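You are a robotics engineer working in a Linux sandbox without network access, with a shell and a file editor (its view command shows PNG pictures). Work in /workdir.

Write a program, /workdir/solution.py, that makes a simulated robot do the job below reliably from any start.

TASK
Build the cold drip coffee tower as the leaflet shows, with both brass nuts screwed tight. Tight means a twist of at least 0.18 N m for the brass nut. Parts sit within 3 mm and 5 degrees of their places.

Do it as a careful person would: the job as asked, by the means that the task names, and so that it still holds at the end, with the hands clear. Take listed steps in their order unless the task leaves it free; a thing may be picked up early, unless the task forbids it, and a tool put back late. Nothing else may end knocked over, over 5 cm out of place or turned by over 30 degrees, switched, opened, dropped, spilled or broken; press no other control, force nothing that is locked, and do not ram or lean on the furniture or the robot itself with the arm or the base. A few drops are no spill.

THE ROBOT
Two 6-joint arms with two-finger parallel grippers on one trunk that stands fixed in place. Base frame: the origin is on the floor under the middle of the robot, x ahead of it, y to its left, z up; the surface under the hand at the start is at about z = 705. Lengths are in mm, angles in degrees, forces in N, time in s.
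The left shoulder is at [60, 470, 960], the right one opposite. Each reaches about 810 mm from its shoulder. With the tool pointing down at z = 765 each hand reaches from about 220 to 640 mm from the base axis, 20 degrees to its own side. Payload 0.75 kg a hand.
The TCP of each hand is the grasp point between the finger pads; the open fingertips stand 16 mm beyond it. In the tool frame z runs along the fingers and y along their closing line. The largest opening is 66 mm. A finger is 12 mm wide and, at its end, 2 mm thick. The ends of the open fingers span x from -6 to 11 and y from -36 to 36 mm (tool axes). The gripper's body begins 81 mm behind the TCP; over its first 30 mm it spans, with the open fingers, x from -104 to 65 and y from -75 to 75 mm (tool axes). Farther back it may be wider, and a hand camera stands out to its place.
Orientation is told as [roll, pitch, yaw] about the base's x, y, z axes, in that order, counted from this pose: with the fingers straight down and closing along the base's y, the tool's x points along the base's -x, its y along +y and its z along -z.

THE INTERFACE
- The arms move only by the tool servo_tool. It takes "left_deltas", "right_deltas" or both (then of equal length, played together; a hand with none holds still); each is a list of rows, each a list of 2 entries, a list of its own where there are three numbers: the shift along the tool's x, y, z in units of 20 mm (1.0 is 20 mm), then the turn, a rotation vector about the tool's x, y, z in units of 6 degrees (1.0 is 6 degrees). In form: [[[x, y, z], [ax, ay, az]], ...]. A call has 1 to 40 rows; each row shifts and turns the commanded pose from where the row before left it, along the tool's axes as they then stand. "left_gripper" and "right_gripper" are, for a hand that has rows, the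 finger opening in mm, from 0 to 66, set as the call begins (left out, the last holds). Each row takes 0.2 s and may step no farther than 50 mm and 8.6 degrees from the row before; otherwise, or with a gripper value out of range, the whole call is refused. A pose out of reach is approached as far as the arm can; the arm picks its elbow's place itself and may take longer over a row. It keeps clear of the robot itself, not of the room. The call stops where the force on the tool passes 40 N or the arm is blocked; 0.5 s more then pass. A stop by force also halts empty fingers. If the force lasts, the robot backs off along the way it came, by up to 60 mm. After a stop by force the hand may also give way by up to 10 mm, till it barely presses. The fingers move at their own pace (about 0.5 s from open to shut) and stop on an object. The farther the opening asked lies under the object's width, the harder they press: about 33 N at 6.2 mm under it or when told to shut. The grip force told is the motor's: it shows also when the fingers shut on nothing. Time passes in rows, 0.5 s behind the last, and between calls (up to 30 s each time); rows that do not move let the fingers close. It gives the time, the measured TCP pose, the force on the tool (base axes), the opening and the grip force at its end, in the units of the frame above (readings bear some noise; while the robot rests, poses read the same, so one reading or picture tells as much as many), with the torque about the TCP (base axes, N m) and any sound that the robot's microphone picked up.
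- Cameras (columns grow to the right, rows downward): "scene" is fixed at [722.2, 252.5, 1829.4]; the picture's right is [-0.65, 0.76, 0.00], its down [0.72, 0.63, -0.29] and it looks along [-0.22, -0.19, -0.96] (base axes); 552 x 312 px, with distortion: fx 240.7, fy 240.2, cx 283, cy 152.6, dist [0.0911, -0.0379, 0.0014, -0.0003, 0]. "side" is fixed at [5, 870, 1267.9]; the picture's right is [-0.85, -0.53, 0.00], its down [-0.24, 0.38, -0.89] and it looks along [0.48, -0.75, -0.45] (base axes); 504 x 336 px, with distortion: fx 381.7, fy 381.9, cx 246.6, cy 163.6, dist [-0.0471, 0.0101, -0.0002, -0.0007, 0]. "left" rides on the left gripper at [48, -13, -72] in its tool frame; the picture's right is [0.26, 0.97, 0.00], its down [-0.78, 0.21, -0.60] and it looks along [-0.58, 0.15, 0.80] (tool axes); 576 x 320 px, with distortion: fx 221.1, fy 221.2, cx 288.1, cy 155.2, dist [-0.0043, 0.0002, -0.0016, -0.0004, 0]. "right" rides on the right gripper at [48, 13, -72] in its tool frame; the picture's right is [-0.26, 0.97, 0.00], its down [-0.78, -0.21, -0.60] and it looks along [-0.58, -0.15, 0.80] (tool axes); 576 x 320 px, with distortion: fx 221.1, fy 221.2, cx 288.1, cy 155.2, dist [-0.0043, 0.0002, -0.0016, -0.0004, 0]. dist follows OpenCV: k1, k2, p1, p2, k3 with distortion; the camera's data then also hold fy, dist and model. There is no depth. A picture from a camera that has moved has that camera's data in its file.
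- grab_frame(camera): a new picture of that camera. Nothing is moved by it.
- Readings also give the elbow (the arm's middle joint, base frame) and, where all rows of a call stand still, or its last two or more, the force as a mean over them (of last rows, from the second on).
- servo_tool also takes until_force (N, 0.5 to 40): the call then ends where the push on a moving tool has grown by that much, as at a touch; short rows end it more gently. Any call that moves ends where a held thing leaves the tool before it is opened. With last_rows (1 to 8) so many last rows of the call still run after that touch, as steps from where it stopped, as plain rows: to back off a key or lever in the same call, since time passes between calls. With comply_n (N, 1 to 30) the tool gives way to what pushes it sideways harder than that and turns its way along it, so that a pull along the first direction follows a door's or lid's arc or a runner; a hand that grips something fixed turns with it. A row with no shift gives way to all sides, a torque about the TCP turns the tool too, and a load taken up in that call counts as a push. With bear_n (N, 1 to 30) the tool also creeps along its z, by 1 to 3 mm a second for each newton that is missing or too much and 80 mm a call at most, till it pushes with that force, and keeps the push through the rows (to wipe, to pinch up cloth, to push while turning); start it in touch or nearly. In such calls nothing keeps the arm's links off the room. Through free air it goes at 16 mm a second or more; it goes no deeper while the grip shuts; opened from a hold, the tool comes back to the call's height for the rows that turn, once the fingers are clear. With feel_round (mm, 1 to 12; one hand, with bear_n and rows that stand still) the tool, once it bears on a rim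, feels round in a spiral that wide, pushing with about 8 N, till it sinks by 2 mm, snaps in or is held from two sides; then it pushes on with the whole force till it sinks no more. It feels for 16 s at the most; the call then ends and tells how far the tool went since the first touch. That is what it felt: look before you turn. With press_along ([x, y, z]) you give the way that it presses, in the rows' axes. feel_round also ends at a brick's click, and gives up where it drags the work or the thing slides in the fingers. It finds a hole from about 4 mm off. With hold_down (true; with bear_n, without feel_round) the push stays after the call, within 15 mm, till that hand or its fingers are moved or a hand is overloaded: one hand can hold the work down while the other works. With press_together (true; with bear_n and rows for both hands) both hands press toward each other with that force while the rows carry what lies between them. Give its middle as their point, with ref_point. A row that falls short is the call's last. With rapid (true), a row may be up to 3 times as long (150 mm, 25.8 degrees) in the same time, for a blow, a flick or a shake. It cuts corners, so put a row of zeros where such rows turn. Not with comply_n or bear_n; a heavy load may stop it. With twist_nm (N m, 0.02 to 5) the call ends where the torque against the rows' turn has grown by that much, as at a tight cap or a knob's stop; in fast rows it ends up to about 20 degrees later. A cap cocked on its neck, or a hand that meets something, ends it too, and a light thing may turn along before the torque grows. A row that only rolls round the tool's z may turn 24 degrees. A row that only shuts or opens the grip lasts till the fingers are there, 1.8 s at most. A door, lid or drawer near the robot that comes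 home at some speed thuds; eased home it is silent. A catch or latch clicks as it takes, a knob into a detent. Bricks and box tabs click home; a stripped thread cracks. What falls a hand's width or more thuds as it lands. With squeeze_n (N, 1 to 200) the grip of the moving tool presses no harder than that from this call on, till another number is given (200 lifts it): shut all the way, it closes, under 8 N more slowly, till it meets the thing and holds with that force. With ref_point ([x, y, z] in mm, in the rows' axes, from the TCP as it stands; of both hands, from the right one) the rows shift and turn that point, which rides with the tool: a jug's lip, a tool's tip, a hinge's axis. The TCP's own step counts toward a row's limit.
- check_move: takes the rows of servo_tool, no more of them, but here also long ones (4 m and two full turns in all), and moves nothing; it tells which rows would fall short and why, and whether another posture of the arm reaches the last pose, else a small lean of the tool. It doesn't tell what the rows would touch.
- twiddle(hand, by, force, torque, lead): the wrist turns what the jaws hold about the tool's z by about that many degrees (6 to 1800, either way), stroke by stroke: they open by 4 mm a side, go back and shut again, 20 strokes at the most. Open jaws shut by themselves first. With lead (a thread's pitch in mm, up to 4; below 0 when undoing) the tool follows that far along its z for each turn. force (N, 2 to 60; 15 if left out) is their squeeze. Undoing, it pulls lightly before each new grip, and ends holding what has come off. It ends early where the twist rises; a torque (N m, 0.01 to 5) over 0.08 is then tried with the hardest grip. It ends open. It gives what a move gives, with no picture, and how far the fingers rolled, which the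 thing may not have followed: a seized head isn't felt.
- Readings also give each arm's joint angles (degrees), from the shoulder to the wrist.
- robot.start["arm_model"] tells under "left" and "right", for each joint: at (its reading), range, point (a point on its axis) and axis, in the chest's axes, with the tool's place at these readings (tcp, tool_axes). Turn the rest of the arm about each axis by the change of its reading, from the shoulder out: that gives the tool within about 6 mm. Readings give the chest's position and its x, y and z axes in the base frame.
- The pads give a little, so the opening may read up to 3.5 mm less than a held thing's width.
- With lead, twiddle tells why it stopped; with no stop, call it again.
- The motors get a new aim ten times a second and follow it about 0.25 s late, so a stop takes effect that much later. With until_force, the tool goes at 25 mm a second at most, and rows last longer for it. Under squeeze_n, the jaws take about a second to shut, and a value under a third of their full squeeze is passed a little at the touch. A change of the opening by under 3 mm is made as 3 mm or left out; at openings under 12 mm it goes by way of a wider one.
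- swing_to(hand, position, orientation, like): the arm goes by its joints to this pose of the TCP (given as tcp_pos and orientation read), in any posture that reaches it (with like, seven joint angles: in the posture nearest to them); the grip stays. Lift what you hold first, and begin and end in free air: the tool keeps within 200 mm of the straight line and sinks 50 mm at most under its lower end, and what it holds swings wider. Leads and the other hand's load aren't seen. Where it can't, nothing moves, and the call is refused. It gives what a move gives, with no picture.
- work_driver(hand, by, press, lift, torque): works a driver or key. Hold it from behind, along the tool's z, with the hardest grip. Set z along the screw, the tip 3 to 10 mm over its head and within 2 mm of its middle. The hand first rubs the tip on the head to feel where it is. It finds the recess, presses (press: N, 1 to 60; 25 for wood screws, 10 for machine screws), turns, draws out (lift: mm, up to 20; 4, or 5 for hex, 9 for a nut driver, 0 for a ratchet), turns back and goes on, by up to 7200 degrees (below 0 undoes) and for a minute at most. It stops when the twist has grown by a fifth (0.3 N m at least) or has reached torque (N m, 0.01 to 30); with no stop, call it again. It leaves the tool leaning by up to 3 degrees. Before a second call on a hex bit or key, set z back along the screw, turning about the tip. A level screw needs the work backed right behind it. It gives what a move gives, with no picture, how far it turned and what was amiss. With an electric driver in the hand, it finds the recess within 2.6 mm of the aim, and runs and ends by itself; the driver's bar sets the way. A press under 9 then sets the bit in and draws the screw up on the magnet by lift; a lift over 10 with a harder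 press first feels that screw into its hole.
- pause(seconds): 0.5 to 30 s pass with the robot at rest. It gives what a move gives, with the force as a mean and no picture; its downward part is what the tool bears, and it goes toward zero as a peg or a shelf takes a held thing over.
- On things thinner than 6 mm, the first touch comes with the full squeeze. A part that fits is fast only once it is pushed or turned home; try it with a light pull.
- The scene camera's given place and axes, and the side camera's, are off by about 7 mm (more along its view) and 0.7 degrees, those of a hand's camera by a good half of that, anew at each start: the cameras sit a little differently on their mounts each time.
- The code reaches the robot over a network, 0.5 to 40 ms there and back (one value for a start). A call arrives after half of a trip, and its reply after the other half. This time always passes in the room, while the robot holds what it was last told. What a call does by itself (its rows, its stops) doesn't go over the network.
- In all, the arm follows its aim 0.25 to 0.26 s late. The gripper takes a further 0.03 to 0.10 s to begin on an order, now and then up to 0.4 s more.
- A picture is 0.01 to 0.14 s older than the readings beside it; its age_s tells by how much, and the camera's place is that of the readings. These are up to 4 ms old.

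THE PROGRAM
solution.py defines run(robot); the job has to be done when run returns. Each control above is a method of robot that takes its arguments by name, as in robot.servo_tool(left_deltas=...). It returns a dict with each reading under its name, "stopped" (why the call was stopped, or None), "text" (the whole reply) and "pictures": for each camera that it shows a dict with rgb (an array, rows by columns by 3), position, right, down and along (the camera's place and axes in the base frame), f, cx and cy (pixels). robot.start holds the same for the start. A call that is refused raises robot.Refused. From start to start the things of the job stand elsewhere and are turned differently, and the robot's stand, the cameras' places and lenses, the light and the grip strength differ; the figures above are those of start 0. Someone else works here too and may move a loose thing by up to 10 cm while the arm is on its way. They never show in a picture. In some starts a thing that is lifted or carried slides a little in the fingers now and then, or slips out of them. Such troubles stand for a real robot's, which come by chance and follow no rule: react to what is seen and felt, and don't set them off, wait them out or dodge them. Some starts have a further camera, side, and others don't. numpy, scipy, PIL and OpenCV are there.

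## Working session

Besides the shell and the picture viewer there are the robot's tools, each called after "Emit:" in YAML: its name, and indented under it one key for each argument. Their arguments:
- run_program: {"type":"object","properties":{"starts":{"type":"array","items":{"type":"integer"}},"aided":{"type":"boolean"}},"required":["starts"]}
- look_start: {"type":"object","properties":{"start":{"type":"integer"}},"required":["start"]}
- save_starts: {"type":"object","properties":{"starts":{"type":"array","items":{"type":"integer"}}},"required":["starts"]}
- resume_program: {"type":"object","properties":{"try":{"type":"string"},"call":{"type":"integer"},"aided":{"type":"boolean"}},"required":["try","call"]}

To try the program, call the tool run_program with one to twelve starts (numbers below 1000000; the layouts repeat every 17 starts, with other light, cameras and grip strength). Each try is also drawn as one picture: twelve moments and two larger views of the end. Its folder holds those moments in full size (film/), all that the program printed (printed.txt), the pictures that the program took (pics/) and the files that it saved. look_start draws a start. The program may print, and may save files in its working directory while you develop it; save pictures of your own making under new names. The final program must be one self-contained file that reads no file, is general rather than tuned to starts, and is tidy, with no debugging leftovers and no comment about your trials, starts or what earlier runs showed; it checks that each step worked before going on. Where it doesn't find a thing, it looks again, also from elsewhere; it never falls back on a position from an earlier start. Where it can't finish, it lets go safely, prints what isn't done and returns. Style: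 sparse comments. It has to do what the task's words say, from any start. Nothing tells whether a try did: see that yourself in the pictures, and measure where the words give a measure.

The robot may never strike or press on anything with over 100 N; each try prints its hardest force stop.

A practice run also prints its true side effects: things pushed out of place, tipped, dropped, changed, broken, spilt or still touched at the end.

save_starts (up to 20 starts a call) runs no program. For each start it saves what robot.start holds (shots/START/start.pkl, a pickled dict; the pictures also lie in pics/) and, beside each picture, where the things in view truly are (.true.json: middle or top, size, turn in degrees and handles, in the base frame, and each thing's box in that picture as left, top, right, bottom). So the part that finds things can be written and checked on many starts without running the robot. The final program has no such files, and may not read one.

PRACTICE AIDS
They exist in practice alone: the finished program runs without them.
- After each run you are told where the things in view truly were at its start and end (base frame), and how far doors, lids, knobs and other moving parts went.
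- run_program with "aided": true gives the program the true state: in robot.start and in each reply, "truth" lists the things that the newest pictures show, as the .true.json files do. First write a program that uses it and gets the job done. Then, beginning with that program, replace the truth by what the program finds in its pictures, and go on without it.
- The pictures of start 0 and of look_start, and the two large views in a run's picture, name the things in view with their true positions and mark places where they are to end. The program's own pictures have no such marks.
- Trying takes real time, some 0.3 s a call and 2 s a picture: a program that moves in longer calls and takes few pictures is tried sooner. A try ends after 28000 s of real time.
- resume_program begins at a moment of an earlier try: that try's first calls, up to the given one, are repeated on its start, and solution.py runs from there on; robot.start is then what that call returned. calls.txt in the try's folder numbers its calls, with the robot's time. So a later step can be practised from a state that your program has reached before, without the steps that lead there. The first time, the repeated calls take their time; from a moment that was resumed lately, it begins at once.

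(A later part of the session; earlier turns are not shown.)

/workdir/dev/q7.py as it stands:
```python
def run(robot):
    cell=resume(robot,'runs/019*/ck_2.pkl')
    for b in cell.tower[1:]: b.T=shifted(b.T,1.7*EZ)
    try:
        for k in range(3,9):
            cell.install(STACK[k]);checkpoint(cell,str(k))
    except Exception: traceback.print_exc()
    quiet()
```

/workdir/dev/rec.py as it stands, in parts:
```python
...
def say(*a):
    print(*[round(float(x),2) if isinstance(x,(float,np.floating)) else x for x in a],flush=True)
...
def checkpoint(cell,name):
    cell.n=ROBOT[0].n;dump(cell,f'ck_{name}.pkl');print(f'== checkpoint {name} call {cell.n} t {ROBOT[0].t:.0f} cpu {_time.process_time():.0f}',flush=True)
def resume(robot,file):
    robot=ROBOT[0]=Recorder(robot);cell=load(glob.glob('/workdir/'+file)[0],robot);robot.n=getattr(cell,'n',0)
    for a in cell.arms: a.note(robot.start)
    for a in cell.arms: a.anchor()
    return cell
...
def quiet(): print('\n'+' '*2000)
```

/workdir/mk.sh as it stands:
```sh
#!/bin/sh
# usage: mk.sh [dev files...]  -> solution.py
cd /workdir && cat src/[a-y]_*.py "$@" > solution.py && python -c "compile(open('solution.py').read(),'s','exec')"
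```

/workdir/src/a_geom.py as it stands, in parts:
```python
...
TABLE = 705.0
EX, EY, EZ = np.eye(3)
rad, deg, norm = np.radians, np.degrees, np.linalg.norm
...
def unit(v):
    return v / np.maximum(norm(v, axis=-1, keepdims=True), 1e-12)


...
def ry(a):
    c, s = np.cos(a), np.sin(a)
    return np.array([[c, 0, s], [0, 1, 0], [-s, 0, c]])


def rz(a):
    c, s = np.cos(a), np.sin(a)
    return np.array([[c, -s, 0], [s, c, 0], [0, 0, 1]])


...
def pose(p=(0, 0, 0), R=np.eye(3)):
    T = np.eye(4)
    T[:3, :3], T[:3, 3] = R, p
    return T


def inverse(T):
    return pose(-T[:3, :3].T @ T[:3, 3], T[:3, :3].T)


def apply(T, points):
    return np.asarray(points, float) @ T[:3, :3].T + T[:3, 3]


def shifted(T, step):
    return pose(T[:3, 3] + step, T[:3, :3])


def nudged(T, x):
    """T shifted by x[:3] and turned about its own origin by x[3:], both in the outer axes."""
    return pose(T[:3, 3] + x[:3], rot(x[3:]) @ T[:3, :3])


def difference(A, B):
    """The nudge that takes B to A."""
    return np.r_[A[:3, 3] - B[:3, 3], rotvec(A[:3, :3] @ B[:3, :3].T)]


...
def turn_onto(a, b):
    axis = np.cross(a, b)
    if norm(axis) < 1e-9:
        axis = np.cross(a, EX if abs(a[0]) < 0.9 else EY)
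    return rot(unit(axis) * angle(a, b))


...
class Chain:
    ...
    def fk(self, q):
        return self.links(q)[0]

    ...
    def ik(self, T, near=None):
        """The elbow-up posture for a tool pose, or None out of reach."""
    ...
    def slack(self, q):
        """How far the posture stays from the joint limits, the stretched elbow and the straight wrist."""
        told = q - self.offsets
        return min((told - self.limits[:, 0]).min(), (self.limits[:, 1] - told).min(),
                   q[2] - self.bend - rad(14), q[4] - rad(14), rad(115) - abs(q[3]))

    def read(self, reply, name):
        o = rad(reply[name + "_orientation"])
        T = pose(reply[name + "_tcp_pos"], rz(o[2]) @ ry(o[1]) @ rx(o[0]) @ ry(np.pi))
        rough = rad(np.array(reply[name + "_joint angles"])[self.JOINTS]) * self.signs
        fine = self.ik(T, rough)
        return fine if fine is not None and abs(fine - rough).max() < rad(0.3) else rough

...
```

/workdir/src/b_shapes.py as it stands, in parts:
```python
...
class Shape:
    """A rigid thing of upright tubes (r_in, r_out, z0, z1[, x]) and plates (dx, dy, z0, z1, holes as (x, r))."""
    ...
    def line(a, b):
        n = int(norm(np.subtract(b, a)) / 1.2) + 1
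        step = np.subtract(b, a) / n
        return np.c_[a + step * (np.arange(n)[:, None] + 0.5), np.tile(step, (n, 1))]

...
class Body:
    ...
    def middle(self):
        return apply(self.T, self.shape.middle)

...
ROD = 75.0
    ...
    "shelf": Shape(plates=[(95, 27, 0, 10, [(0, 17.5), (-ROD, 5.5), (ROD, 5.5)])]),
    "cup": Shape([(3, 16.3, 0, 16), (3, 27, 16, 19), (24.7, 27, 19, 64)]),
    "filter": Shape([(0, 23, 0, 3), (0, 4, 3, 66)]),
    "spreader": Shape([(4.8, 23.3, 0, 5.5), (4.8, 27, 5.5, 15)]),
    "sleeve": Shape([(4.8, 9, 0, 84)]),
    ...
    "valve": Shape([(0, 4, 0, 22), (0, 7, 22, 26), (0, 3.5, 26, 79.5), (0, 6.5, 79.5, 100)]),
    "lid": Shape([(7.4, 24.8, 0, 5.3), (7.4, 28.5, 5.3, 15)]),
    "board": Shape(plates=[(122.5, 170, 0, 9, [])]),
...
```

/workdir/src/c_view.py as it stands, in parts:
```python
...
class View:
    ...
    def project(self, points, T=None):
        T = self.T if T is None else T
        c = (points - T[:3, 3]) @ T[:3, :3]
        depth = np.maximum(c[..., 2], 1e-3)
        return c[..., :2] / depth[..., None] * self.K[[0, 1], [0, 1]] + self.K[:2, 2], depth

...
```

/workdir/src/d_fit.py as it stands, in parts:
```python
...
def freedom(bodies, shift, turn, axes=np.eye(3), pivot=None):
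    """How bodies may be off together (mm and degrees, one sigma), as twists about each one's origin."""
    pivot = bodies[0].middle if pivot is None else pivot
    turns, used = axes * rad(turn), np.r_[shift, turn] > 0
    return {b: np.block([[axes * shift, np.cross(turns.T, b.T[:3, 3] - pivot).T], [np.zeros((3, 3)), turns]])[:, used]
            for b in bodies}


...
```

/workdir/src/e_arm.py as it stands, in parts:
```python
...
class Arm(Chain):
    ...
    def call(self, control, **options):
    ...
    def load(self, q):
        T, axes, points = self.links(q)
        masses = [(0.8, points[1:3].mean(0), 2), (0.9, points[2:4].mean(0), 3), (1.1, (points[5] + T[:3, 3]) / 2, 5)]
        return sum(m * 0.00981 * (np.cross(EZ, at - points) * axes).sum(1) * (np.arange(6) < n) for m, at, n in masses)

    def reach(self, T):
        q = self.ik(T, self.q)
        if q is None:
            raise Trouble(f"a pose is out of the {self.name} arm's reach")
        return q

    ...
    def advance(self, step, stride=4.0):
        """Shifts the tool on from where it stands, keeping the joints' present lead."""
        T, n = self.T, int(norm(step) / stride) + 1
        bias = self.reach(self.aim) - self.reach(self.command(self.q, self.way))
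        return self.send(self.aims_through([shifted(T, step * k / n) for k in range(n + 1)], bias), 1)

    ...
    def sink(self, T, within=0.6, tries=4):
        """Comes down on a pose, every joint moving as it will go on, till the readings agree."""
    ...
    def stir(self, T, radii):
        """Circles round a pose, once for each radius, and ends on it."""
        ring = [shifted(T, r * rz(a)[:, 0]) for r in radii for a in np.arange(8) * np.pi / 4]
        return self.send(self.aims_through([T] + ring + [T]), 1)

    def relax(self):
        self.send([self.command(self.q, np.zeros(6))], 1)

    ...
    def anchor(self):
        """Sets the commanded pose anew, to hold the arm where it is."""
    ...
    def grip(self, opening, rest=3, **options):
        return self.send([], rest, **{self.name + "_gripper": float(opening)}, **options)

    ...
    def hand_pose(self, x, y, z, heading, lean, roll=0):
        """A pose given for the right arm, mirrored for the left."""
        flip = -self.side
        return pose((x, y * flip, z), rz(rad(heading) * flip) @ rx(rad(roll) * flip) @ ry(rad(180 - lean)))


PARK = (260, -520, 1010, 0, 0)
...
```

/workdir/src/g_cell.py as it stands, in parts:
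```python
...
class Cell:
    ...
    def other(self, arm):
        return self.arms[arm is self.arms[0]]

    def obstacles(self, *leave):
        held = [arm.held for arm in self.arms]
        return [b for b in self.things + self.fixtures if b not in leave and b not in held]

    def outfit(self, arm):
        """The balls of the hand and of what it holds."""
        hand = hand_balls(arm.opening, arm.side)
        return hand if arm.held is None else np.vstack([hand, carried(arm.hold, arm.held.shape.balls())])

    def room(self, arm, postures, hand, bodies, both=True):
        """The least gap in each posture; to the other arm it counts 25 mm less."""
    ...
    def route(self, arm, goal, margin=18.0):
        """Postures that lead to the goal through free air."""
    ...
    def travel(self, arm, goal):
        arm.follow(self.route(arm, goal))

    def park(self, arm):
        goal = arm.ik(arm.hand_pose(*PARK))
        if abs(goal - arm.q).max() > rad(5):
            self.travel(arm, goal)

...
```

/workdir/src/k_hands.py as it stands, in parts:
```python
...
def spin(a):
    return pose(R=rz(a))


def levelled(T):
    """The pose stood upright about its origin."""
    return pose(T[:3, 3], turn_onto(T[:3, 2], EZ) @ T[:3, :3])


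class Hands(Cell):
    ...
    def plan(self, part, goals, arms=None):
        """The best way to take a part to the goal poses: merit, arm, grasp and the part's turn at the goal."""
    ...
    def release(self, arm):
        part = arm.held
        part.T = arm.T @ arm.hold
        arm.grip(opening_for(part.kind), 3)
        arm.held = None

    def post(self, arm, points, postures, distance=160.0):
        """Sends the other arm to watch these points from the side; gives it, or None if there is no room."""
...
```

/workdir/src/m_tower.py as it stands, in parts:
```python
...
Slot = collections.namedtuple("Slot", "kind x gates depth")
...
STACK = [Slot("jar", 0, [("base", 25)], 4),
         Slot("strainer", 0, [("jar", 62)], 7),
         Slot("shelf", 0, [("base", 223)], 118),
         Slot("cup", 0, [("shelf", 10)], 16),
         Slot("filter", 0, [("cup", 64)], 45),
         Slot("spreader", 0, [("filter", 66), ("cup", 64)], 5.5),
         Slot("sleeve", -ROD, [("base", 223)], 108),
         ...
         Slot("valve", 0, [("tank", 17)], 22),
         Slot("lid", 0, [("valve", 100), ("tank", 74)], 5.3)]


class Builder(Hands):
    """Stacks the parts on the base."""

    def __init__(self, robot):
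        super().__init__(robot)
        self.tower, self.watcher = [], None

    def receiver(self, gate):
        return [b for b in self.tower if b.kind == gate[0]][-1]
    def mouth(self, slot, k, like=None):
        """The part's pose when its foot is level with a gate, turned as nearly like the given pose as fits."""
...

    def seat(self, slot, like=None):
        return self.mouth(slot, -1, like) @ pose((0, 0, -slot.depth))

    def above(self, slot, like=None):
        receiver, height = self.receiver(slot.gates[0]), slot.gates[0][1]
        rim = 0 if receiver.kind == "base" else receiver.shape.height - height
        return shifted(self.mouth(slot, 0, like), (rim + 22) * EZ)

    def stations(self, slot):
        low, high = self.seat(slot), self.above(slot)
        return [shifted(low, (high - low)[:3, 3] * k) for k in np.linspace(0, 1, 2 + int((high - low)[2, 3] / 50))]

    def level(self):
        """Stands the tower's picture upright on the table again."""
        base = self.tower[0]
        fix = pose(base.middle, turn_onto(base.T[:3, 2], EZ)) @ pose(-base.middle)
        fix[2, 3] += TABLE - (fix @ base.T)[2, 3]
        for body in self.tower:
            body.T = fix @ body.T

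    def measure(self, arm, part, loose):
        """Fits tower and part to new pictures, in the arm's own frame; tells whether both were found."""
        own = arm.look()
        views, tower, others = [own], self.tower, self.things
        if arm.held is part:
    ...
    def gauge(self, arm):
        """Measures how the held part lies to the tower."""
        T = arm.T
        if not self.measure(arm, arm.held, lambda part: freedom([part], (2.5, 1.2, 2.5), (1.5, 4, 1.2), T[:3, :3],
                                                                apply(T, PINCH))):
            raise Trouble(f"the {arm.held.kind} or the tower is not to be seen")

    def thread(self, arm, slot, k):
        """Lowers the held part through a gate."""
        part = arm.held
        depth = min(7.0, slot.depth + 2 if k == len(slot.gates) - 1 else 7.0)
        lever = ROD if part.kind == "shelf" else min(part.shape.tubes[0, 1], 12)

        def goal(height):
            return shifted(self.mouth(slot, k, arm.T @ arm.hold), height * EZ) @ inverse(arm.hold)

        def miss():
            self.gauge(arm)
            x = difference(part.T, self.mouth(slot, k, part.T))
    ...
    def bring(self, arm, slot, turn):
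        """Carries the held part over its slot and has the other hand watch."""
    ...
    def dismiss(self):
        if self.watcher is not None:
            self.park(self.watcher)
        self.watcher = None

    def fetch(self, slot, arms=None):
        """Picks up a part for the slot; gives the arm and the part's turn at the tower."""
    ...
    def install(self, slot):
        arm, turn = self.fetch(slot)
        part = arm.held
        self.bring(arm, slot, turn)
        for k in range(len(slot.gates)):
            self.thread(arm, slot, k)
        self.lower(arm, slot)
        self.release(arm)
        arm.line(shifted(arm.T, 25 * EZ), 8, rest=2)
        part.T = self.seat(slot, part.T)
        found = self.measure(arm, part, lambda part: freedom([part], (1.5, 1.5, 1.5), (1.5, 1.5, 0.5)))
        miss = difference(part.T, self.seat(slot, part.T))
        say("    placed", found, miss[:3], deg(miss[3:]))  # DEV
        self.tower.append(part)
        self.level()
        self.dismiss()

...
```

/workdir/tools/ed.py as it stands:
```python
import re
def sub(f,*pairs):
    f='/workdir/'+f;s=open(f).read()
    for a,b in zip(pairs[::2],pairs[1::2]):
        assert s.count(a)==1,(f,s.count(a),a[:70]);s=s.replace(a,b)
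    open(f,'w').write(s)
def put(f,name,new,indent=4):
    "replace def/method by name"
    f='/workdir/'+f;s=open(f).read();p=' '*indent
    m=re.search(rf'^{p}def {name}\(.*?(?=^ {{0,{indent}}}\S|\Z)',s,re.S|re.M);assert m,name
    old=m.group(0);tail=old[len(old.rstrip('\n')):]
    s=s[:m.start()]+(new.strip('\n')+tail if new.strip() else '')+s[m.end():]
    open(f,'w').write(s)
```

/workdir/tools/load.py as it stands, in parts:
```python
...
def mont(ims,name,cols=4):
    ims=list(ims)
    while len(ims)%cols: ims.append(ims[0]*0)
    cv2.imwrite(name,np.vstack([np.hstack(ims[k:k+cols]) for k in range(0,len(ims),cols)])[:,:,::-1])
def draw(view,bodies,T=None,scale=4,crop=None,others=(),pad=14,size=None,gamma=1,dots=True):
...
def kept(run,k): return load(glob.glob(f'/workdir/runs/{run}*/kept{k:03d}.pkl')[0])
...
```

Emit:
resume_program:
  try: "019_start0"
  call: 219

```text
start 0: the program ran to its end; ended at 381 s after 11 calls; force stops 0; side effects: ct cup is still touched; picture: runs/020_start0/film.png
truly, at the start (base frame, mm): amber jar middle [630.0, 236.0, 745.0], turned -84.0 degrees; jar strainer middle [486.0, 442.0, 719.0], turned 34.0 degrees; grounds cup middle [365.0, 391.0, 746.0], turned 162.0 degrees; stemmed filter middle [335.0, 285.0, 747.0], turned -166.0 degrees; drip spreader middle [513.0, 351.0, 721.0], turned 73.0 degrees; water tank middle [642.0, 139.0, 742.0], turned 143.0 degrees; needle valve middle [348.0, -260.0, 764.0], turned -88.0 degrees; tank lid middle [329.0, -336.0, 721.0], turned 145.0 degrees; tower shelf middle [594.0, -335.0, 719.0], turned -93.0 degrees; brass sleeve middle [433.0, -248.0, 756.0], turned -88.0 degrees; tower shelf middle [513.0, -330.0, 719.0], turned -88.0 degrees;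 brass sleeve middle [436.0, -363.0, 756.0], turned -88.0 degrees; brass nut middle [611.0, -189.0, 713.0], turned -128.0 degrees; brass nut middle [392.0, -417.0, 722.0], turned 147.0 degrees; glassware board middle [497.0, 305.0, 709.0], turned -90.0 degrees; drip tower base middle [522.0, -10.0, 817.0], turned -90.0 degrees
truly, at the end (base frame, mm): amber jar middle [345.0, -11.0, 757.0], turned -76.0 degrees; jar strainer middle [345.0, -11.0, 789.0], turned 108.0 degrees; grounds cup middle [364.0, 391.0, 790.0], turned 162.0 degrees; stemmed filter middle [335.0, 285.0, 747.0], turned -167.0 degrees; drip spreader middle [513.0, 351.0, 721.0], turned 73.0 degrees; water tank middle [642.0, 139.0, 742.0], turned 143.0 degrees; needle valve middle [348.0, -260.0, 764.0], turned -88.0 degrees; tank lid middle [329.0, -336.0, 721.0], turned 145.0 degrees; tower shelf middle [594.0, -335.0, 719.0], turned -93.0 degrees; brass sleeve middle [433.0, -248.0, 756.0], turned -88.0 degrees; tower shelf middle [345.0, -11.0, 815.0], turned -90.0 degrees; brass sleeve middle [436.0, -363.0, 756.0], turned -88.0 degrees; brass nut middle [611.0, -189.0, 713.0], turned -128.0 degrees; brass nut middle [392.0, -417.0, 722.0], turned 147.0 degrees; glassware board middle [497.0, 305.0, 709.0], turned -90.0 degrees; teal gym shorts middle [420.0, -683.0, 740.0], its own corners (two of the hem, then the upper outer ends) [[469.0, -694.0, 706.0], [464.0, -577.0, 706.0], [353.0, -564.0, 710.0], [330.0, -712.0, 707.0]], the middle of its top edge [399.0, -606.0, 706.0], 18% lying open
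~~~~^^^^^^^^^^^^^^^^^
  File "solution.py", line 1335, in bring
    self.travel(arm, arm.reach(self.above(slot) @ spin(turn) @ inverse(arm.hold)))
    ~~~~~~~~~~~^^^^^^^^^^^^^^^^^^^^^^^^^^^^^^^^^^^^^^^^^^^^^^^^^^^^^^^^^^^^^^^^^^^
  File "solution.py", line 986, in travel
    arm.follow(self.route(arm, goal))
               ~~~~~~~~~~^^^^^^^^^^^
  File "solution.py", line 983, in route
    raise Trouble(f"the {arm.name} arm finds no free way")
<run_path>.Trouble: the left arm finds no free way
```

```bash
cd /workdir; grep -v '^ *$' runs/020_start0/printed.txt | grep -v 'measured 0\.[5-9].* 0\.[5-9]' | cut -c1-130 | head -150
```

```text
  cup plan 14.34 left (array([ 2.34, -1.35, 57.09]), np.float64(35.00000000000002))
    refit cup [ 2.09 -1.57 -0.3 ] 0.65 192
    at grasp [ 0.14 -0.98  0.36]
    opening 53.5
Traceback (most recent call last):
  File "solution.py", line 1534, in run
    cell.install(STACK[k]);checkpoint(cell,str(k))
    ~~~~~~~~~~~~^^^^^^^^^^
  File "solution.py", line 1366, in install
    self.bring(arm, slot, turn)
    ~~~~~~~~~~^^^^^^^^^^^^^^^^^
  File "solution.py", line 1335, in bring
    self.travel(arm, arm.reach(self.above(slot) @ spin(turn) @ inverse(arm.hold)))
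    ~~~~~~~~~~~^^^^^^^^^^^^^^^^^^^^^^^^^^^^^^^^^^^^^^^^^^^^^^^^^^^^^^^^^^^^^^^^^^^
  File "solution.py", line 986, in travel
    arm.follow(self.route(arm, goal))
               ~~~~~~~~~~^^^^^^^^^^^
  File "solution.py", line 983, in route
    raise Trouble(f"the {arm.name} arm finds no free way")
<run_path>.Trouble: the left arm finds no free way
```

```bash
cd /workdir; cat > /tmp/t.py <<'E'
exec(open('tools/load.py').read())
c=load(glob.glob('runs/019*/ck_2.pkl')[0]);slot=STACK[3]
part=[b for b in c.things if b.kind=='cup'][0]
m,arm,G,turn=c.plan(part,c.stations(slot))
R=c.other(arm);R.told=R.ik(R.hand_pose(*PARK))-R.offsets
arm.told=arm.ik(shifted(part.T@G,45*EZ))-arm.offsets;arm.opening=53.5;arm.held=part;arm.hold=inverse(G)
goal=arm.reach(c.above(slot)@spin(turn)@G);print(deg(arm.q),deg(goal),arm.fk(goal))
hand,B=c.outfit(arm),c.obstacles()
print(c.room(arm,[arm.q,goal],hand,B))
T=arm.fk(goal)
for up in(0,40,90,160):
  print([ (round(c.room(arm,[q],hand,B)[0]),round(deg(arm.slack(q)))) if q is not None else None for back in(0,50,120) for q in[arm.ik(shifted(T,up*EZ-back*unit(T[:3,2]*[1,1,0])))]])
t=time.time()
try: print(deg(c.route(arm,goal)))
except Trouble as e: print(e)
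print(time.time()-t)
E
python /tmp/t.py
```

```text
[  1.42   8.14 145.69 -86.59  25.91 129.92] [ -70.66   37.3    72.45 -142.57  -62.71   94.22] [[ -0.82   0.01   0.57 343.96]
 [  0.     1.    -0.   -13.21]
 [ -0.57  -0.    -0.82 897.52]
 [  0.     0.     0.     1.  ]]
[44.41 21.82]
[(22, 33), (24, 36), (33, 38)]
[(35, 36), (58, 39), (60, 41)]
[(48, 37), (60, 41), (60, 44)]
[(60, 23), (60, 30), (60, 34)]
the left arm finds no free way
5.043159246444702
```

```bash
cd /workdir; python - <<'E'
import sys;sys.path.insert(0,'tools')
from ed import *
sub('src/e_arm.py','q = self.ik(T, self.q)\n','q = self.ik(T)\n')
E
./mk.sh dev/rec.py dev/q7.py
```

```text
(no output)
```

Emit:
resume_program:
  try: "019_start0"
  call: 219

```text
start 0: the program ran to its end; ended at 700 s after 204 calls; force stops 0; side effects: none; picture: runs/021_start0/film.png
truly, at the start (base frame, mm): amber jar middle [630.0, 236.0, 745.0], turned -84.0 degrees; jar strainer middle [486.0, 442.0, 719.0], turned 34.0 degrees; grounds cup middle [365.0, 391.0, 746.0], turned 162.0 degrees; stemmed filter middle [335.0, 285.0, 747.0], turned -166.0 degrees; drip spreader middle [513.0, 351.0, 721.0], turned 73.0 degrees; water tank middle [642.0, 139.0, 742.0], turned 143.0 degrees; needle valve middle [348.0, -260.0, 764.0], turned -88.0 degrees; tank lid middle [329.0, -336.0, 721.0], turned 145.0 degrees; tower shelf middle [594.0, -335.0, 719.0], turned -93.0 degrees; brass sleeve middle [433.0, -248.0, 756.0], turned -88.0 degrees; tower shelf middle [513.0, -330.0, 719.0], turned -88.0 degrees; brass sleeve middle [436.0, -363.0, 756.0], turned -88.0 degrees; brass nut middle [611.0, -189.0, 713.0], turned -128.0 degrees; brass nut middle [392.0, -417.0, 722.0],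 turned 147.0 degrees; glassware board middle [497.0, 305.0, 709.0], turned -90.0 degrees; drip tower base middle [522.0, -10.0, 817.0], turned -90.0 degrees
truly, at the end (base frame, mm): amber jar middle [345.0, -11.0, 757.0], turned -77.0 degrees; jar strainer middle [345.0, -12.0, 789.0], turned 108.0 degrees; grounds cup middle [345.0, -12.0, 836.0], turned -152.0 degrees; stemmed filter middle [344.0, -12.0, 857.0], turned -167.0 degrees; drip spreader middle [345.0, -11.0, 869.0], turned 119.0 degrees; water tank middle [642.0, 139.0, 742.0], turned 143.0 degrees; needle valve middle [348.0, -260.0, 764.0], turned -88.0 degrees; tank lid middle [330.0, -336.0, 721.0], turned 145.0 degrees; tower shelf middle [345.0, -11.0, 909.0], turned -91.0 degrees; brass sleeve middle [345.0, -87.0, 862.0], turned -95.0 degrees; tower shelf middle [345.0, -12.0, 815.0], turned -90.0 degrees; brass sleeve middle [346.0, 64.0, 862.0], turned 15.0 degrees; brass nut middle [611.0, -189.0, 713.0], turned -128.0 degrees; brass nut middle [392.0, -417.0, 722.0], turned 147.0 degrees; drip tower base middle [345.0, -11.0, 817.0], turned -90.0 degrees; tower parts board middle [476.0, -331.0, 719.0], turned -88.0 degrees
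-0.09]
    measured 0.7 0.69 535 [0.05 0.11 0.14]
    off gate [ 0.7  -0.21 -2.68] [-1.35 -0.43  0.18]
    stir (2, 3)
    measured 0.68 0.69 508 [0.05 0.11 0.13]
    off gate [-0.44 -0.3  -8.45] [-1.06  0.07  0.73]
    off seat [-0.38 -0.38 15.55] [-1.06  0.07  0.73]
    measured 0.68 0.74 445 [0.05 0.13 0.13]
    off seat [0.44 0.2  1.38] [ 0.13 -0.05  0.35]
    measured 0.65 0.72 483 [0.07 0.15 0.19]
    placed True [ 0.22 -0.32  1.23] [0.58 0.39 0.38]
== checkpoint 8 call 423 t 700 cpu 26
```

```bash
cd /workdir; grep -v '^ *$' runs/021_start0/printed.txt | grep -v 'measured 0\.[5-9].* 0\.[5-9]' | cut -c1-130 | head -170
```

```text
  cup plan 14.34 left (array([ 2.34, -1.35, 57.09]), np.float64(35.00000000000002))
    refit cup [ 1.83 -1.48 -0.18] 0.62 192
    at grasp [-1.9   0.18  0.34]
    opening 53.5
      sink [ 0.32  2.61 -3.04]
      sink [-0.15  0.   -1.46]
    off gate [-0.48 -0.11  4.67] [ 0.18  0.32 -0.  ]
    off gate [ 1.53 -0.35 -2.15] [-0.04  0.51 -0.  ]
    stir (2, 3)
    off gate [ 0.63 -0.33 -7.36] [ 0.16 -0.03  0.  ]
    off seat [ 0.62 -0.28  8.64] [ 0.16 -0.03  0.  ]
    off seat [ 1.09 -0.68  1.89] [-0.45 -0.35  0.  ]
    off seat [ 1.02 -0.54  0.95] [-0.24 -0.49  0.  ]
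    placed True [ 0.7  -0.91  0.56] [-0.07 -0.45  0.  ]
== checkpoint 3 call 258 t 419 cpu 5
  filter plan 11.97 left (array([ 2.61, -0.7 , 61.09]), np.float64(35.00000000000002))
    refit filter [ 3.4  -0.78 -2.13] 0.73 138
    at grasp [ 0.43 -1.11  0.06]
    opening 6.8
      sink [-0.35 -0.81  0.44]
      sink [-0.36  0.54 -0.98]
    off gate [-0.99  0.85  4.79] [ 0.2   0.32 -0.  ]
      sink [-1.1   0.43 -0.21]
      sink [-1.34 -0.56  0.13]
      sink [ 0.28 -0.68 -0.27]
    off gate [ 0.33 -0.56  5.52] [ 0.23 -0.11 -0.  ]
    off gate [-0.05 -1.03 -8.21] [ 0.   0.1 -0. ]
    off seat [ 0.01 -0.98 36.79] [ 0.   0.1 -0. ]
    off seat [-3.37 -1.02  0.58] [-0.42  4.12 -0.01]
    placed True [-0.14 -0.75  0.04] [ 0.14 -0.35  0.  ]
== checkpoint 4 call 291 t 470 cpu 7
  spreader plan 13.15 left (array([ 0.79,  1.37, 23.35]), np.float64(27.999999999999996))
    refit spreader [ 0.26 -0.61 -0.86] 0.75 122
    at grasp [-1.03 -0.24 -0.71]
    opening 53.0
      sink [-1.42 -0.73 -2.84]
      sink [-0.95  0.19 -0.93]
      sink [-0.44  0.29 -0.93]
    off gate [-0.34  1.11  4.66] [ 1.13  0.18 -0.  ]
      sink [ 0.31  0.02 -0.43]
    off gate [ 0.38 -0.11  5.72] [ 0.15  0.08 -0.  ]
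    off gate [ 0.26  0.29 -6.49] [ 0.51  0.25 -0.  ]
    off gate [-0.47 -0.39  2.86] [-0.35  0.03  0.  ]
    off gate [ 0.44 -0.13 -4.9 ] [ 0.45  0.03 -0.  ]
    off seat [ 0.45 -0.12  0.6 ] [ 0.45  0.03 -0.  ]
    placed True [ 0.21  0.16 -1.39] [ 0.33  1.42 -0.02]
== checkpoint 5 call 326 t 521 cpu 12
  sleeve plan 14.43 right (array([-1.9 , -3.28, 68.7 ]), np.float64(42.00000000000001))
    refit sleeve [ 3.78 -1.03 -0.13] 0.64 111
    at grasp [1.04 1.11 0.97]
    opening 17.2
      sink [ 1.54  0.31 -1.18]
      sink [-0.26  0.45 -1.06]
    off gate [-0.29  0.05  4.8 ] [-0.08  0.04  0.  ]
    off gate [-2.26 -0.66 -5.34] [-0.45  1.32  0.  ]
    off seat [ -1.32  -0.43 102.65] [-0.45  1.32  0.  ]
    off seat [-0.77  0.35  0.73] [-0.58  0.83  0.  ]
    placed True [-0.51  0.38  1.71] [ 0.06  0.47 -0.  ]
== checkpoint 6 call 356 t 581 cpu 15
  sleeve plan 14.41 right (array([ 3.66, -0.98, 68.7 ]), np.float64(42.00000000000001))
    refit sleeve [ 1.05  1.35 -0.91] 0.64 111
    at grasp [ 0.89 -0.06  1.27]
    opening 17.4
      sink [-0.37 -0.81 -1.24]
      sink [ 0.52 -1.56 -0.  ]
      sink [ 0.08  0.28 -0.08]
    off gate [ 0.06 -0.31  5.63] [-0.43  0.09 -0.  ]
    off gate [ 1.68  0.16 -6.62] [-0.8  -0.27 -0.  ]
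    off seat [  1.58   0.32 101.38] [-0.8  -0.27 -0.  ]
    off seat [ 1.04 -0.37  0.9 ] [ 0.2  -0.12 -0.  ]
    placed True [ 0.97 -0.39  1.16] [ 0.07 -0.13 -0.  ]
== checkpoint 7 call 386 t 637 cpu 18
  shelf plan 9.36 right (array([-3.,  0., 18.]), np.float64(0.0))
    refit shelf [-1.9  -0.87  0.67] 0.8 239
    at grasp [-0.3   1.01 -0.2 ]
    opening 53.0
      sink [-0.73  2.93 -3.11]
      sink [ 0.4  -0.2  -1.16]
    off gate [ 0.67 -0.02  4.33] [ 0.12  0.17 -0.36]
      sink [0.76 0.74 1.2 ]
      sink [-0.36 -0.16 -1.7 ]
    off gate [-0.48 -0.37  2.23] [ 0.04  0.12 -0.09]
    off gate [ 0.7  -0.21 -2.68] [-1.35 -0.43  0.18]
    stir (2, 3)
    off gate [-0.44 -0.3  -8.45] [-1.06  0.07  0.73]
    off seat [-0.38 -0.38 15.55] [-1.06  0.07  0.73]
    off seat [0.44 0.2  1.38] [ 0.13 -0.05  0.35]
    placed True [ 0.22 -0.32  1.23] [0.58 0.39 0.38]
== checkpoint 8 call 423 t 700 cpu 26
```

```bash
cd /workdir; python - <<'E'
import sys;sys.path.insert(0,'tools')
from ed import *
sub('src/b_shapes.py','"cup": Shape([(3, 16.3, 0, 16), (3, 27, 16, 19), (24.7, 27, 19, 64)])','"cup": Shape([(3, 16.3, 0, 16), (3, 27, 16, 19.5), (24.7, 27, 19.5, 64)])','[(4.8, 23.3, 0, 5.5), (4.8, 27, 5.5, 15)]','[(4.8, 23.3, 0, 6), (4.8, 27, 6, 15)]','[(7.4, 24.8, 0, 5.3), (7.4, 28.5, 5.3, 15)]','[(7.4, 24.8, 0, 5.7), (7.4, 28.5, 5.7, 15)]')
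sub('src/m_tower.py','("cup", 64)], 45)','("cup", 64)], 44.5)','("cup", 64)], 5.5)','("cup", 64)], 6)','("tank", 74)], 5.3)','("tank", 74)], 5.7)')
E
cat > dev/q8.py <<'E'
def run(robot):
    cell=resume(robot,'runs/021*/ck_8.pkl');robot=ROBOT[0];L,R=cell.arms
    def tr(): return [(t['centre'],t['yaw'],t['tilt']) for t in robot.truth if 'nut' in t['name'] or 'base' in t['name']]
    try:
        slot=STACK[10];arm,turn=cell.fetch(slot,[R]);part=arm.held
        cell.bring(arm,slot,turn)
        def miss():
            cell.gauge(arm);x=difference(part.T,cell.mouth(slot,0,part.T));say('  off',x[:3],deg(x[3:]),tr());return x
        goal=lambda h:shifted(cell.mouth(slot,0,arm.T@arm.hold),h*EZ)@inverse(arm.hold)
        for i in range(4):
            arm.sink(goal(6));x=miss()
            if norm(x[:2])<.7:break
        arm.advance(-(x[2]+6)*EZ);miss();arm.stir(goal(-6),(2,3));miss()
        arm.relax();miss()
        cell.release(arm);arm.line(shifted(arm.T,25*EZ),8,rest=2)
        free=lambda part:freedom([part],(1.5,1.5,1.5),(3,3,0))
        cell.measure(arm,part,free);x=difference(part.T,cell.mouth(slot,0,part.T));say('  released',x[:3],deg(x[3:]),tr())
        cell.dismiss();cell.park(R);checkpoint(cell,'set')
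        arm=L;arm.grip(44)
        def T(up): return pose(part.T[:3,3]+(19.5+up)*EZ,rz(rad(-50))@ry(np.pi))
        cell.travel(arm,arm.reach(T(30)))
        pts=np.array([part.T[:3,3]+[x,y,z] for x in(-16,16) for y in(-16,16) for z in(-25,-5,15)])
        cell.watcher=cell.post(arm,pts,[arm.q,arm.reach(T(-15))])
        cell.measure(arm,part,free);arm.sink(T(20));arm.advance(T(0)[:3,3]*EZ-arm.T[:3,3]*EZ);say('  at',difference(arm.T,T(0)))
        cell.measure(arm,part,free);say('  at',difference(arm.T,T(0)));checkpoint(cell,'around')
        for by in(180,360,720,1080,1080):
            r=arm.call('twiddle',hand='left',by=by,force=12,lead=1.25,torque=.25);print(r['text'][:420].split('\n')[0],r['stopped'],robot.t,deg(arm.told[5]))
            arm.anchor()
            cell.measure(arm,part,lambda part:freedom([part],(1,1,4),(2,2,0)));x=difference(part.T,cell.mouth(slot,0,part.T));say('  turned',x[:3],deg(x[3:]),tr(),'arm',arm.T[:3,3]-part.T[:3,3],arm.opening)
    except Exception: traceback.print_exc()
    quiet()
E
./mk.sh dev/rec.py dev/q8.py
```

```text
(no output)
```

Emit:
resume_program:
  try: "021_start0"
  call: 423
  aided: true

```text
start 0: the program ran to its end; ended at 758 s after 36 calls; force stops 0; side effects: none; picture: runs/022_start0/film.png
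truly, at the start (base frame, mm): amber jar middle [630.0, 236.0, 745.0], turned -84.0 degrees; jar strainer middle [486.0, 442.0, 719.0], turned 34.0 degrees; grounds cup middle [365.0, 391.0, 746.0], turned 162.0 degrees; stemmed filter middle [335.0, 285.0, 747.0], turned -166.0 degrees; drip spreader middle [513.0, 351.0, 721.0], turned 73.0 degrees; water tank middle [642.0, 139.0, 742.0], turned 143.0 degrees; needle valve middle [348.0, -260.0, 764.0], turned -88.0 degrees; tank lid middle [329.0, -336.0, 721.0], turned 145.0 degrees; tower shelf middle [594.0, -335.0, 719.0], turned -93.0 degrees; brass sleeve middle [433.0, -248.0, 756.0], turned -88.0 degrees; tower shelf middle [513.0, -330.0, 719.0], turned -88.0 degrees; brass sleeve middle [436.0, -363.0, 756.0], turned -88.0 degrees; brass nut middle [611.0, -189.0, 713.0], turned -128.0 degrees; brass nut middle [392.0, -417.0, 722.0], turned 147.0 degrees; glassware board middle [497.0, 305.0, 709.0], turned -90.0 degrees; drip tower base middle [522.0, -10.0, 817.0], turned -90.0 degrees
truly, at the end (base frame, mm): amber jar middle [345.0, -12.0, 757.0], turned -77.0 degrees; jar strainer middle [346.0, -12.0, 789.0], turned 108.0 degrees; grounds cup middle [345.0, -12.0, 836.0], turned -152.0 degrees; stemmed filter middle [345.0, -12.0, 857.0], turned -169.0 degrees; drip spreader middle [345.0, -12.0, 869.0], turned 117.0 degrees; water tank middle [642.0, 139.0, 742.0], turned 143.0 degrees; needle valve middle [348.0, -260.0, 764.0], turned -88.0 degrees; tank lid middle [329.0, -336.0, 721.0], turned 145.0 degrees; tower shelf middle [345.0, -12.0, 909.0], turned -90.0 degrees; brass sleeve middle [344.0, -86.0, 862.0], turned -95.0 degrees; tower shelf middle [345.0, -12.0, 815.0], turned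 -91.0 degrees; brass nut middle [611.0, -189.0, 713.0], turned -128.0 degrees; brass nut middle [344.0, -87.0, 929.0], turned 179.0 degrees; teal gym shorts middle [420.0, -683.0, 740.0], its own corners (two of the hem, then the upper outer ends) [[469.0, -694.0, 706.0], [464.0, -577.0, 706.0], [353.0, -564.0, 710.0], [330.0, -712.0, 707.0]], the middle of its top edge [399.0, -606.0, 706.0], 18% lying open; tower parts board middle [475.0, -331.0, 719.0], turned -88.0 degrees; glassware board middle [497.0, 305.0, 709.0], turned -90.0 degrees
2 -1.62 -4.93] [-0.17 -0.49 -0.  ] [([611.0, -189.0, 713.0], -128.0, 0), ([344.0, -87.0, 929.0], 179.0, 0), ([345.0, -12.0, 817.0], -91.0, 0)]
== checkpoint set call 458 t 755 cpu 4
Traceback (most recent call last):
  File "solution.py", line 1549, in run
    cell.travel(arm,arm.reach(T(30)))
                    ~~~~~~~~~^^^^^^^
  File "solution.py", line 716, in reach
    raise Trouble(f"a pose is out of the {self.name} arm's reach")
<run_path>.Trouble: a pose is out of the left arm's reach
```

```bash
cd /workdir; grep -v '^ *$' runs/022_start0/printed.txt | cut -c1-520 | head -170
```

```text
  nut plan 11.0 right (array([ 0.  ,  0.26, 21.48]), np.float64(19.999999999999993))
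    refit nut [ 0.57  0.53 -1.17] 0.65 73
    at grasp [-0.48  0.26 -0.64]
    opening 28.4
    measured 0.71 0.63 130 [0.2  0.34 0.25]
      sink [-2.72  0.77 -2.36]
      sink [-2.82  0.53 -0.33]
      sink [-0.    0.76 -0.38]
    measured 0.72 0.63 125 [0.22 0.33 0.24]
  off [ 0.04 -0.58  7.13] [-1.14  0.09 -0.01] [([611.0, -189.0, 713.0], -128.0, 0), ([342.0, -86.0, 942.0], 178.0, 1), ([345.0, -12.0, 817.0], -91.0, 0)]
    measured 0.74 0.67 122 [0.22 0.32 0.22]
  off [ 1.99 -0.59 -0.3 ] [-4.68 -0.6  -0.03] [([611.0, -189.0, 713.0], -128.0, 0), ([344.0, -85.0, 934.0], 178.0, 5), ([345.0, -12.0, 817.0], -91.0, 0)]
    measured 0.74 0.62 124 [0.21 0.33 0.2 ]
  off [ 2.39  0.59 -6.71] [ 0.71 -0.48  0.01] [([611.0, -189.0, 713.0], -128.0, 0), ([344.0, -87.0, 929.0], 179.0, 0), ([345.0, -12.0, 817.0], -91.0, 0)]
    measured 0.73 0.61 123 [0.21 0.34 0.21]
  off [ 2.3   0.57 -6.62] [ 0.83 -0.73  0.01] [([611.0, -189.0, 713.0], -128.0, 0), ([344.0, -87.0, 929.0], 179.0, 0), ([345.0, -12.0, 817.0], -91.0, 0)]
    measured 0.75 0.62 186 [0.18 0.28 0.22]
  released [ 1.22 -1.62 -4.93] [-0.17 -0.49 -0.  ] [([611.0, -189.0, 713.0], -128.0, 0), ([344.0, -87.0, 929.0], 179.0, 0), ([345.0, -12.0, 817.0], -91.0, 0)]
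== checkpoint set call 458 t 755 cpu 4
Traceback (most recent call last):
  File "solution.py", line 1549, in run
    cell.travel(arm,arm.reach(T(30)))
                    ~~~~~~~~~^^^^^^^
  File "solution.py", line 716, in reach
    raise Trouble(f"a pose is out of the {self.name} arm's reach")
<run_path>.Trouble: a pose is out of the left arm's reach
```

```bash
cd /workdir; rm -f v/*.png; python - <<'E'
exec(open('tools/load.py').read())
ims=[]
for k in(2,4,6):
    n,V,B,O=kept('022',k)
    for v in V:
        c=v.project(B[-1].middle[None],v.fitted)[0][0];h=75
        ims.append(draw(v,B,v.fitted,crop=(c[0]-h,c[1]-h,c[0]+h,c[1]+h),others=O,size=500,gamma=.8));print(v.chain.name,v.fitted[:3,3]-B[-1].middle)
mont([ims[i] for i in(0,2,4,1,3,5)],'v/a.png',3)
E
```

```text
right [-16.33 -69.94  68.63]
left [119.92  99.15  33.07]
right [-16.91 -75.87  62.07]
left [117.59  97.81  47.06]
right [-16.65 -75.83  87.13]
left [118.51  99.53  45.28]
```

View /workdir/v/a.png

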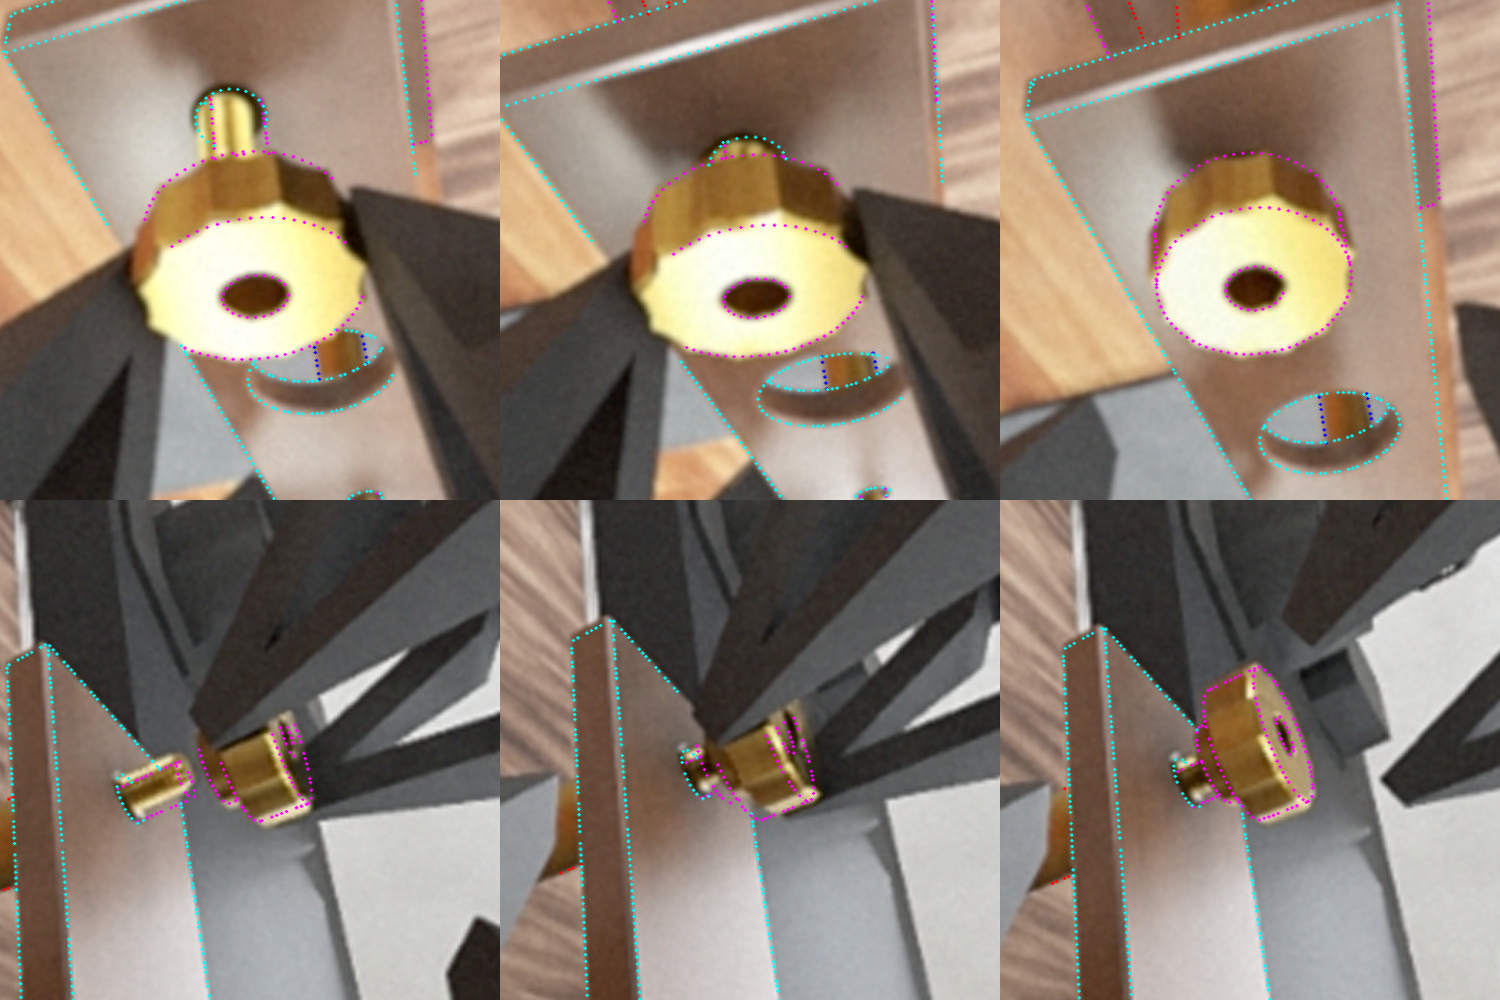

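```bash
cd /workdir; python - <<'E'
import sys;sys.path.insert(0,'tools')
from ed import *
put('src/m_tower.py','level','''
    def level(self):
        """Stands the tower's model upright on the table again and draws its parts toward their seats."""
        base = self.tower[0]
        level = pose(base.middle, turn_onto(base.T[:3, 2], EZ)) @ pose(-base.middle) @ base.T
        level[2, 3] = TABLE
        for part, slot in zip(self.tower[1:], self.slots):
            T = inverse(base.T) @ part.T
            R = rz(np.pi * (T[0, 0] < 0)) if part.kind == "shelf" else levelled(T)[:3, :3]
            part.T = level @ nudged(T, 0.4 * difference(pose((slot.x, 0, slot.z), R), T))
        base.T = level
''')
s=open('src/m_tower.py').read()
a=s.index('Slot = ');b=s.index('class Builder')
s=s[:a]+'''Slot = collections.namedtuple("Slot", "kind x z gates")

# Where each part's foot sits on the base, and the openings (receiver, height on it) that it has to pass.
RODS = [("base", 223)]
STACK = [Slot("jar", 0, 21, [("base", 25)]),
         Slot("strainer", 0, 76, [("jar", 62)]),
         Slot("shelf", 0, 105, RODS),
         Slot("cup", 0, 99, [("shelf", 10)]),
         Slot("filter", 0, 118.5, [("cup", 64)]),
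         Slot("spreader", 0, 157, [("filter", 66), ("cup", 64)]),
         Slot("sleeve", ROD, 115, RODS),
         Slot("sleeve", -ROD, 115, RODS),
         Slot("shelf", 0, 199, RODS),
         Slot("nut", ROD, 216, RODS),
         Slot("nut", -ROD, 216, RODS),
         Slot("tank", 0, 195, [("shelf", 10)]),
         Slot("valve", 0, 190, [("tank", 17)]),
         Slot("lid", 0, 263.3, [("valve", 100), ("tank", 74)])]


'''+s[b:]
open('src/m_tower.py','w').write(s)
put('src/m_tower.py','seat','''
    def seat(self, slot, like=None):
        T = self.mouth(slot, -1, like)
        return T @ pose((0, 0, slot.z - (inverse(self.tower[0].T) @ T)[2, 3]))
''')
sub('src/m_tower.py','self.tower, self.watcher = [], None','self.tower, self.slots, self.watcher = [], [], None',
'depth = min(7.0, slot.depth + 2 if k == len(slot.gates) - 1 else 7.0)','depth = min(7.0, (self.mouth(slot, k) - self.seat(slot))[2, 3] + 2)',
'        self.tower.append(part)\n','        self.tower.append(part)\n        self.slots.append(slot)\n')
E
cat > dev/q8.py <<'E'
def run(robot):
    cell=resume(robot,'runs/021*/ck_8.pkl');robot=ROBOT[0];L,R=cell.arms
    cell.slots=STACK[:6]+[STACK[7],STACK[6],STACK[8]]
    for i in range(4):cell.level()
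    def tr(): return [(t['centre'],t['yaw'],t['tilt']) for t in robot.truth if ('nut' in t['name'] and t['centre'][2]>800) or 'base' in t['name']]
    try:
      for slot,arm in((STACK[9],R),(STACK[10],L)):
        cell.install(slot);part=cell.tower.pop();cell.slots.pop();say(tr())
        free=lambda part:freedom([part],(1.,1.,1.5),(2,2,0))
        if arm is L: cell.park(R)
        arm.grip(44)
        def T(up): return pose(apply(cell.tower[0].T,(slot.x,0,0))*[1,1,0]+(part.T[2,3]+19.5+up)*EZ,rz(rad(-50*arm.side))@ry(np.pi))
        cell.travel(arm,arm.reach(T(30)))
        pts=np.array([part.T[:3,3]+[x,y,z] for x in(-16,16) for y in(-16,16) for z in(-25,-5,15)])
        cell.watcher=cell.post(arm,pts,[arm.q,arm.reach(T(-15))])
        cell.measure(arm,part,free);arm.sink(T(20));arm.advance(T(0)[:3,3]*EZ-arm.T[:3,3]*EZ);say('  at',difference(arm.T,T(0)))
        cell.measure(arm,part,free);say('  at',difference(arm.T,T(0)))
        for by in(180,360,720,1080,1080):
            r=arm.call('twiddle',hand=arm.name,by=by,force=12,lead=1.25,torque=.25);print([l for l in r['text'].split('\n') if not l.startswith(('left_','right_','chest','time','truth'))][:3],r['stopped'],robot.t,deg(arm.told[5]))
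            say('   before anchor',arm.T[:3,3]-part.T[:3,3]);arm.anchor()
            cell.measure(arm,part,lambda part:freedom([part],(1,1,3),(2,2,0)));x=difference(part.T,cell.mouth(slot,0,part.T));say('  turned',x[:3],deg(x[3:]),tr(),'arm',arm.T[:3,3]-part.T[:3,3],arm.opening)
        arm.grip(44);arm.line(shifted(arm.T,30*EZ));cell.dismiss()
        cell.tower.append(part);cell.slots.append(slot._replace(z=209));checkpoint(cell,arm.name)
    except Exception: traceback.print_exc()
    quiet()
E
./mk.sh dev/rec.py dev/q8.py
```

```text
(no output)
```

Emit:
resume_program:
  try: "021_start0"
  call: 423
  aided: true

```text
start 0: the program ran to its end; ended at 1043 s after 76 calls; force stops 0; side effects: ct nut0 is still touched; picture: runs/023_start0/film.png
truly, at the start (base frame, mm): amber jar middle [630.0, 236.0, 745.0], turned -84.0 degrees; jar strainer middle [486.0, 442.0, 719.0], turned 34.0 degrees; grounds cup middle [365.0, 391.0, 746.0], turned 162.0 degrees; stemmed filter middle [335.0, 285.0, 747.0], turned -166.0 degrees; drip spreader middle [513.0, 351.0, 721.0], turned 73.0 degrees; water tank middle [642.0, 139.0, 742.0], turned 143.0 degrees; needle valve middle [348.0, -260.0, 764.0], turned -88.0 degrees; tank lid middle [329.0, -336.0, 721.0], turned 145.0 degrees; tower shelf middle [594.0, -335.0, 719.0], turned -93.0 degrees; brass sleeve middle [433.0, -248.0, 756.0], turned -88.0 degrees; tower shelf middle [513.0, -330.0, 719.0], turned -88.0 degrees; brass sleeve middle [436.0, -363.0, 756.0], turned -88.0 degrees; brass nut middle [611.0, -189.0, 713.0], turned -128.0 degrees; brass nut middle [392.0, -417.0, 722.0], turned 147.0 degrees; glassware board middle [497.0, 305.0, 709.0], turned -90.0 degrees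; drip tower base middle [522.0, -10.0, 817.0], turned -90.0 degrees
truly, at the end (base frame, mm): amber jar middle [366.0, -26.0, 757.0], turned -84.0 degrees; jar strainer middle [366.0, -26.0, 789.0], turned 100.0 degrees; grounds cup middle [365.0, -25.0, 836.0], turned -160.0 degrees; drip spreader middle [366.0, -25.0, 869.0], turned 110.0 degrees; water tank middle [642.0, 139.0, 742.0], turned 143.0 degrees; needle valve middle [348.0, -260.0, 764.0], turned -88.0 degrees; tank lid middle [329.0, -336.0, 721.0], turned 145.0 degrees; tower shelf middle [366.0, -25.0, 909.0], turned -98.0 degrees; brass sleeve middle [356.0, -99.0, 862.0], turned -103.0 degrees; tower shelf middle [365.0, -26.0, 815.0], turned -98.0 degrees; brass sleeve middle [376.0, 49.0, 862.0], turned 6.0 degrees; brass nut middle [346.0, 59.0, 953.0], turned -148.0 degrees; brass nut middle [355.0, -99.0, 928.0], turned 66.0 degrees; drip tower base middle [365.0, -25.0, 817.0], turned -98.0 degrees; glassware board middle [497.0, 305.0, 709.0], turned -90.0 degrees
 File "solution.py", line 1542, in run
    cell.install(slot);part=cell.tower.pop();cell.slots.pop();say(tr())
    ~~~~~~~~~~~~^^^^^^
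  File "solution.py", line 1371, in install
    self.bring(arm, slot, turn)
    ~~~~~~~~~~^^^^^^^^^^^^^^^^^
  File "solution.py", line 1349, in bring
    self.gauge(arm)
    ~~~~~~~~~~^^^^^
  File "solution.py", line 1282, in gauge
    raise Trouble(f"the {arm.held.kind} or the tower is not to be seen")
<run_path>.Trouble: the nut or the tower is not to be seen
```

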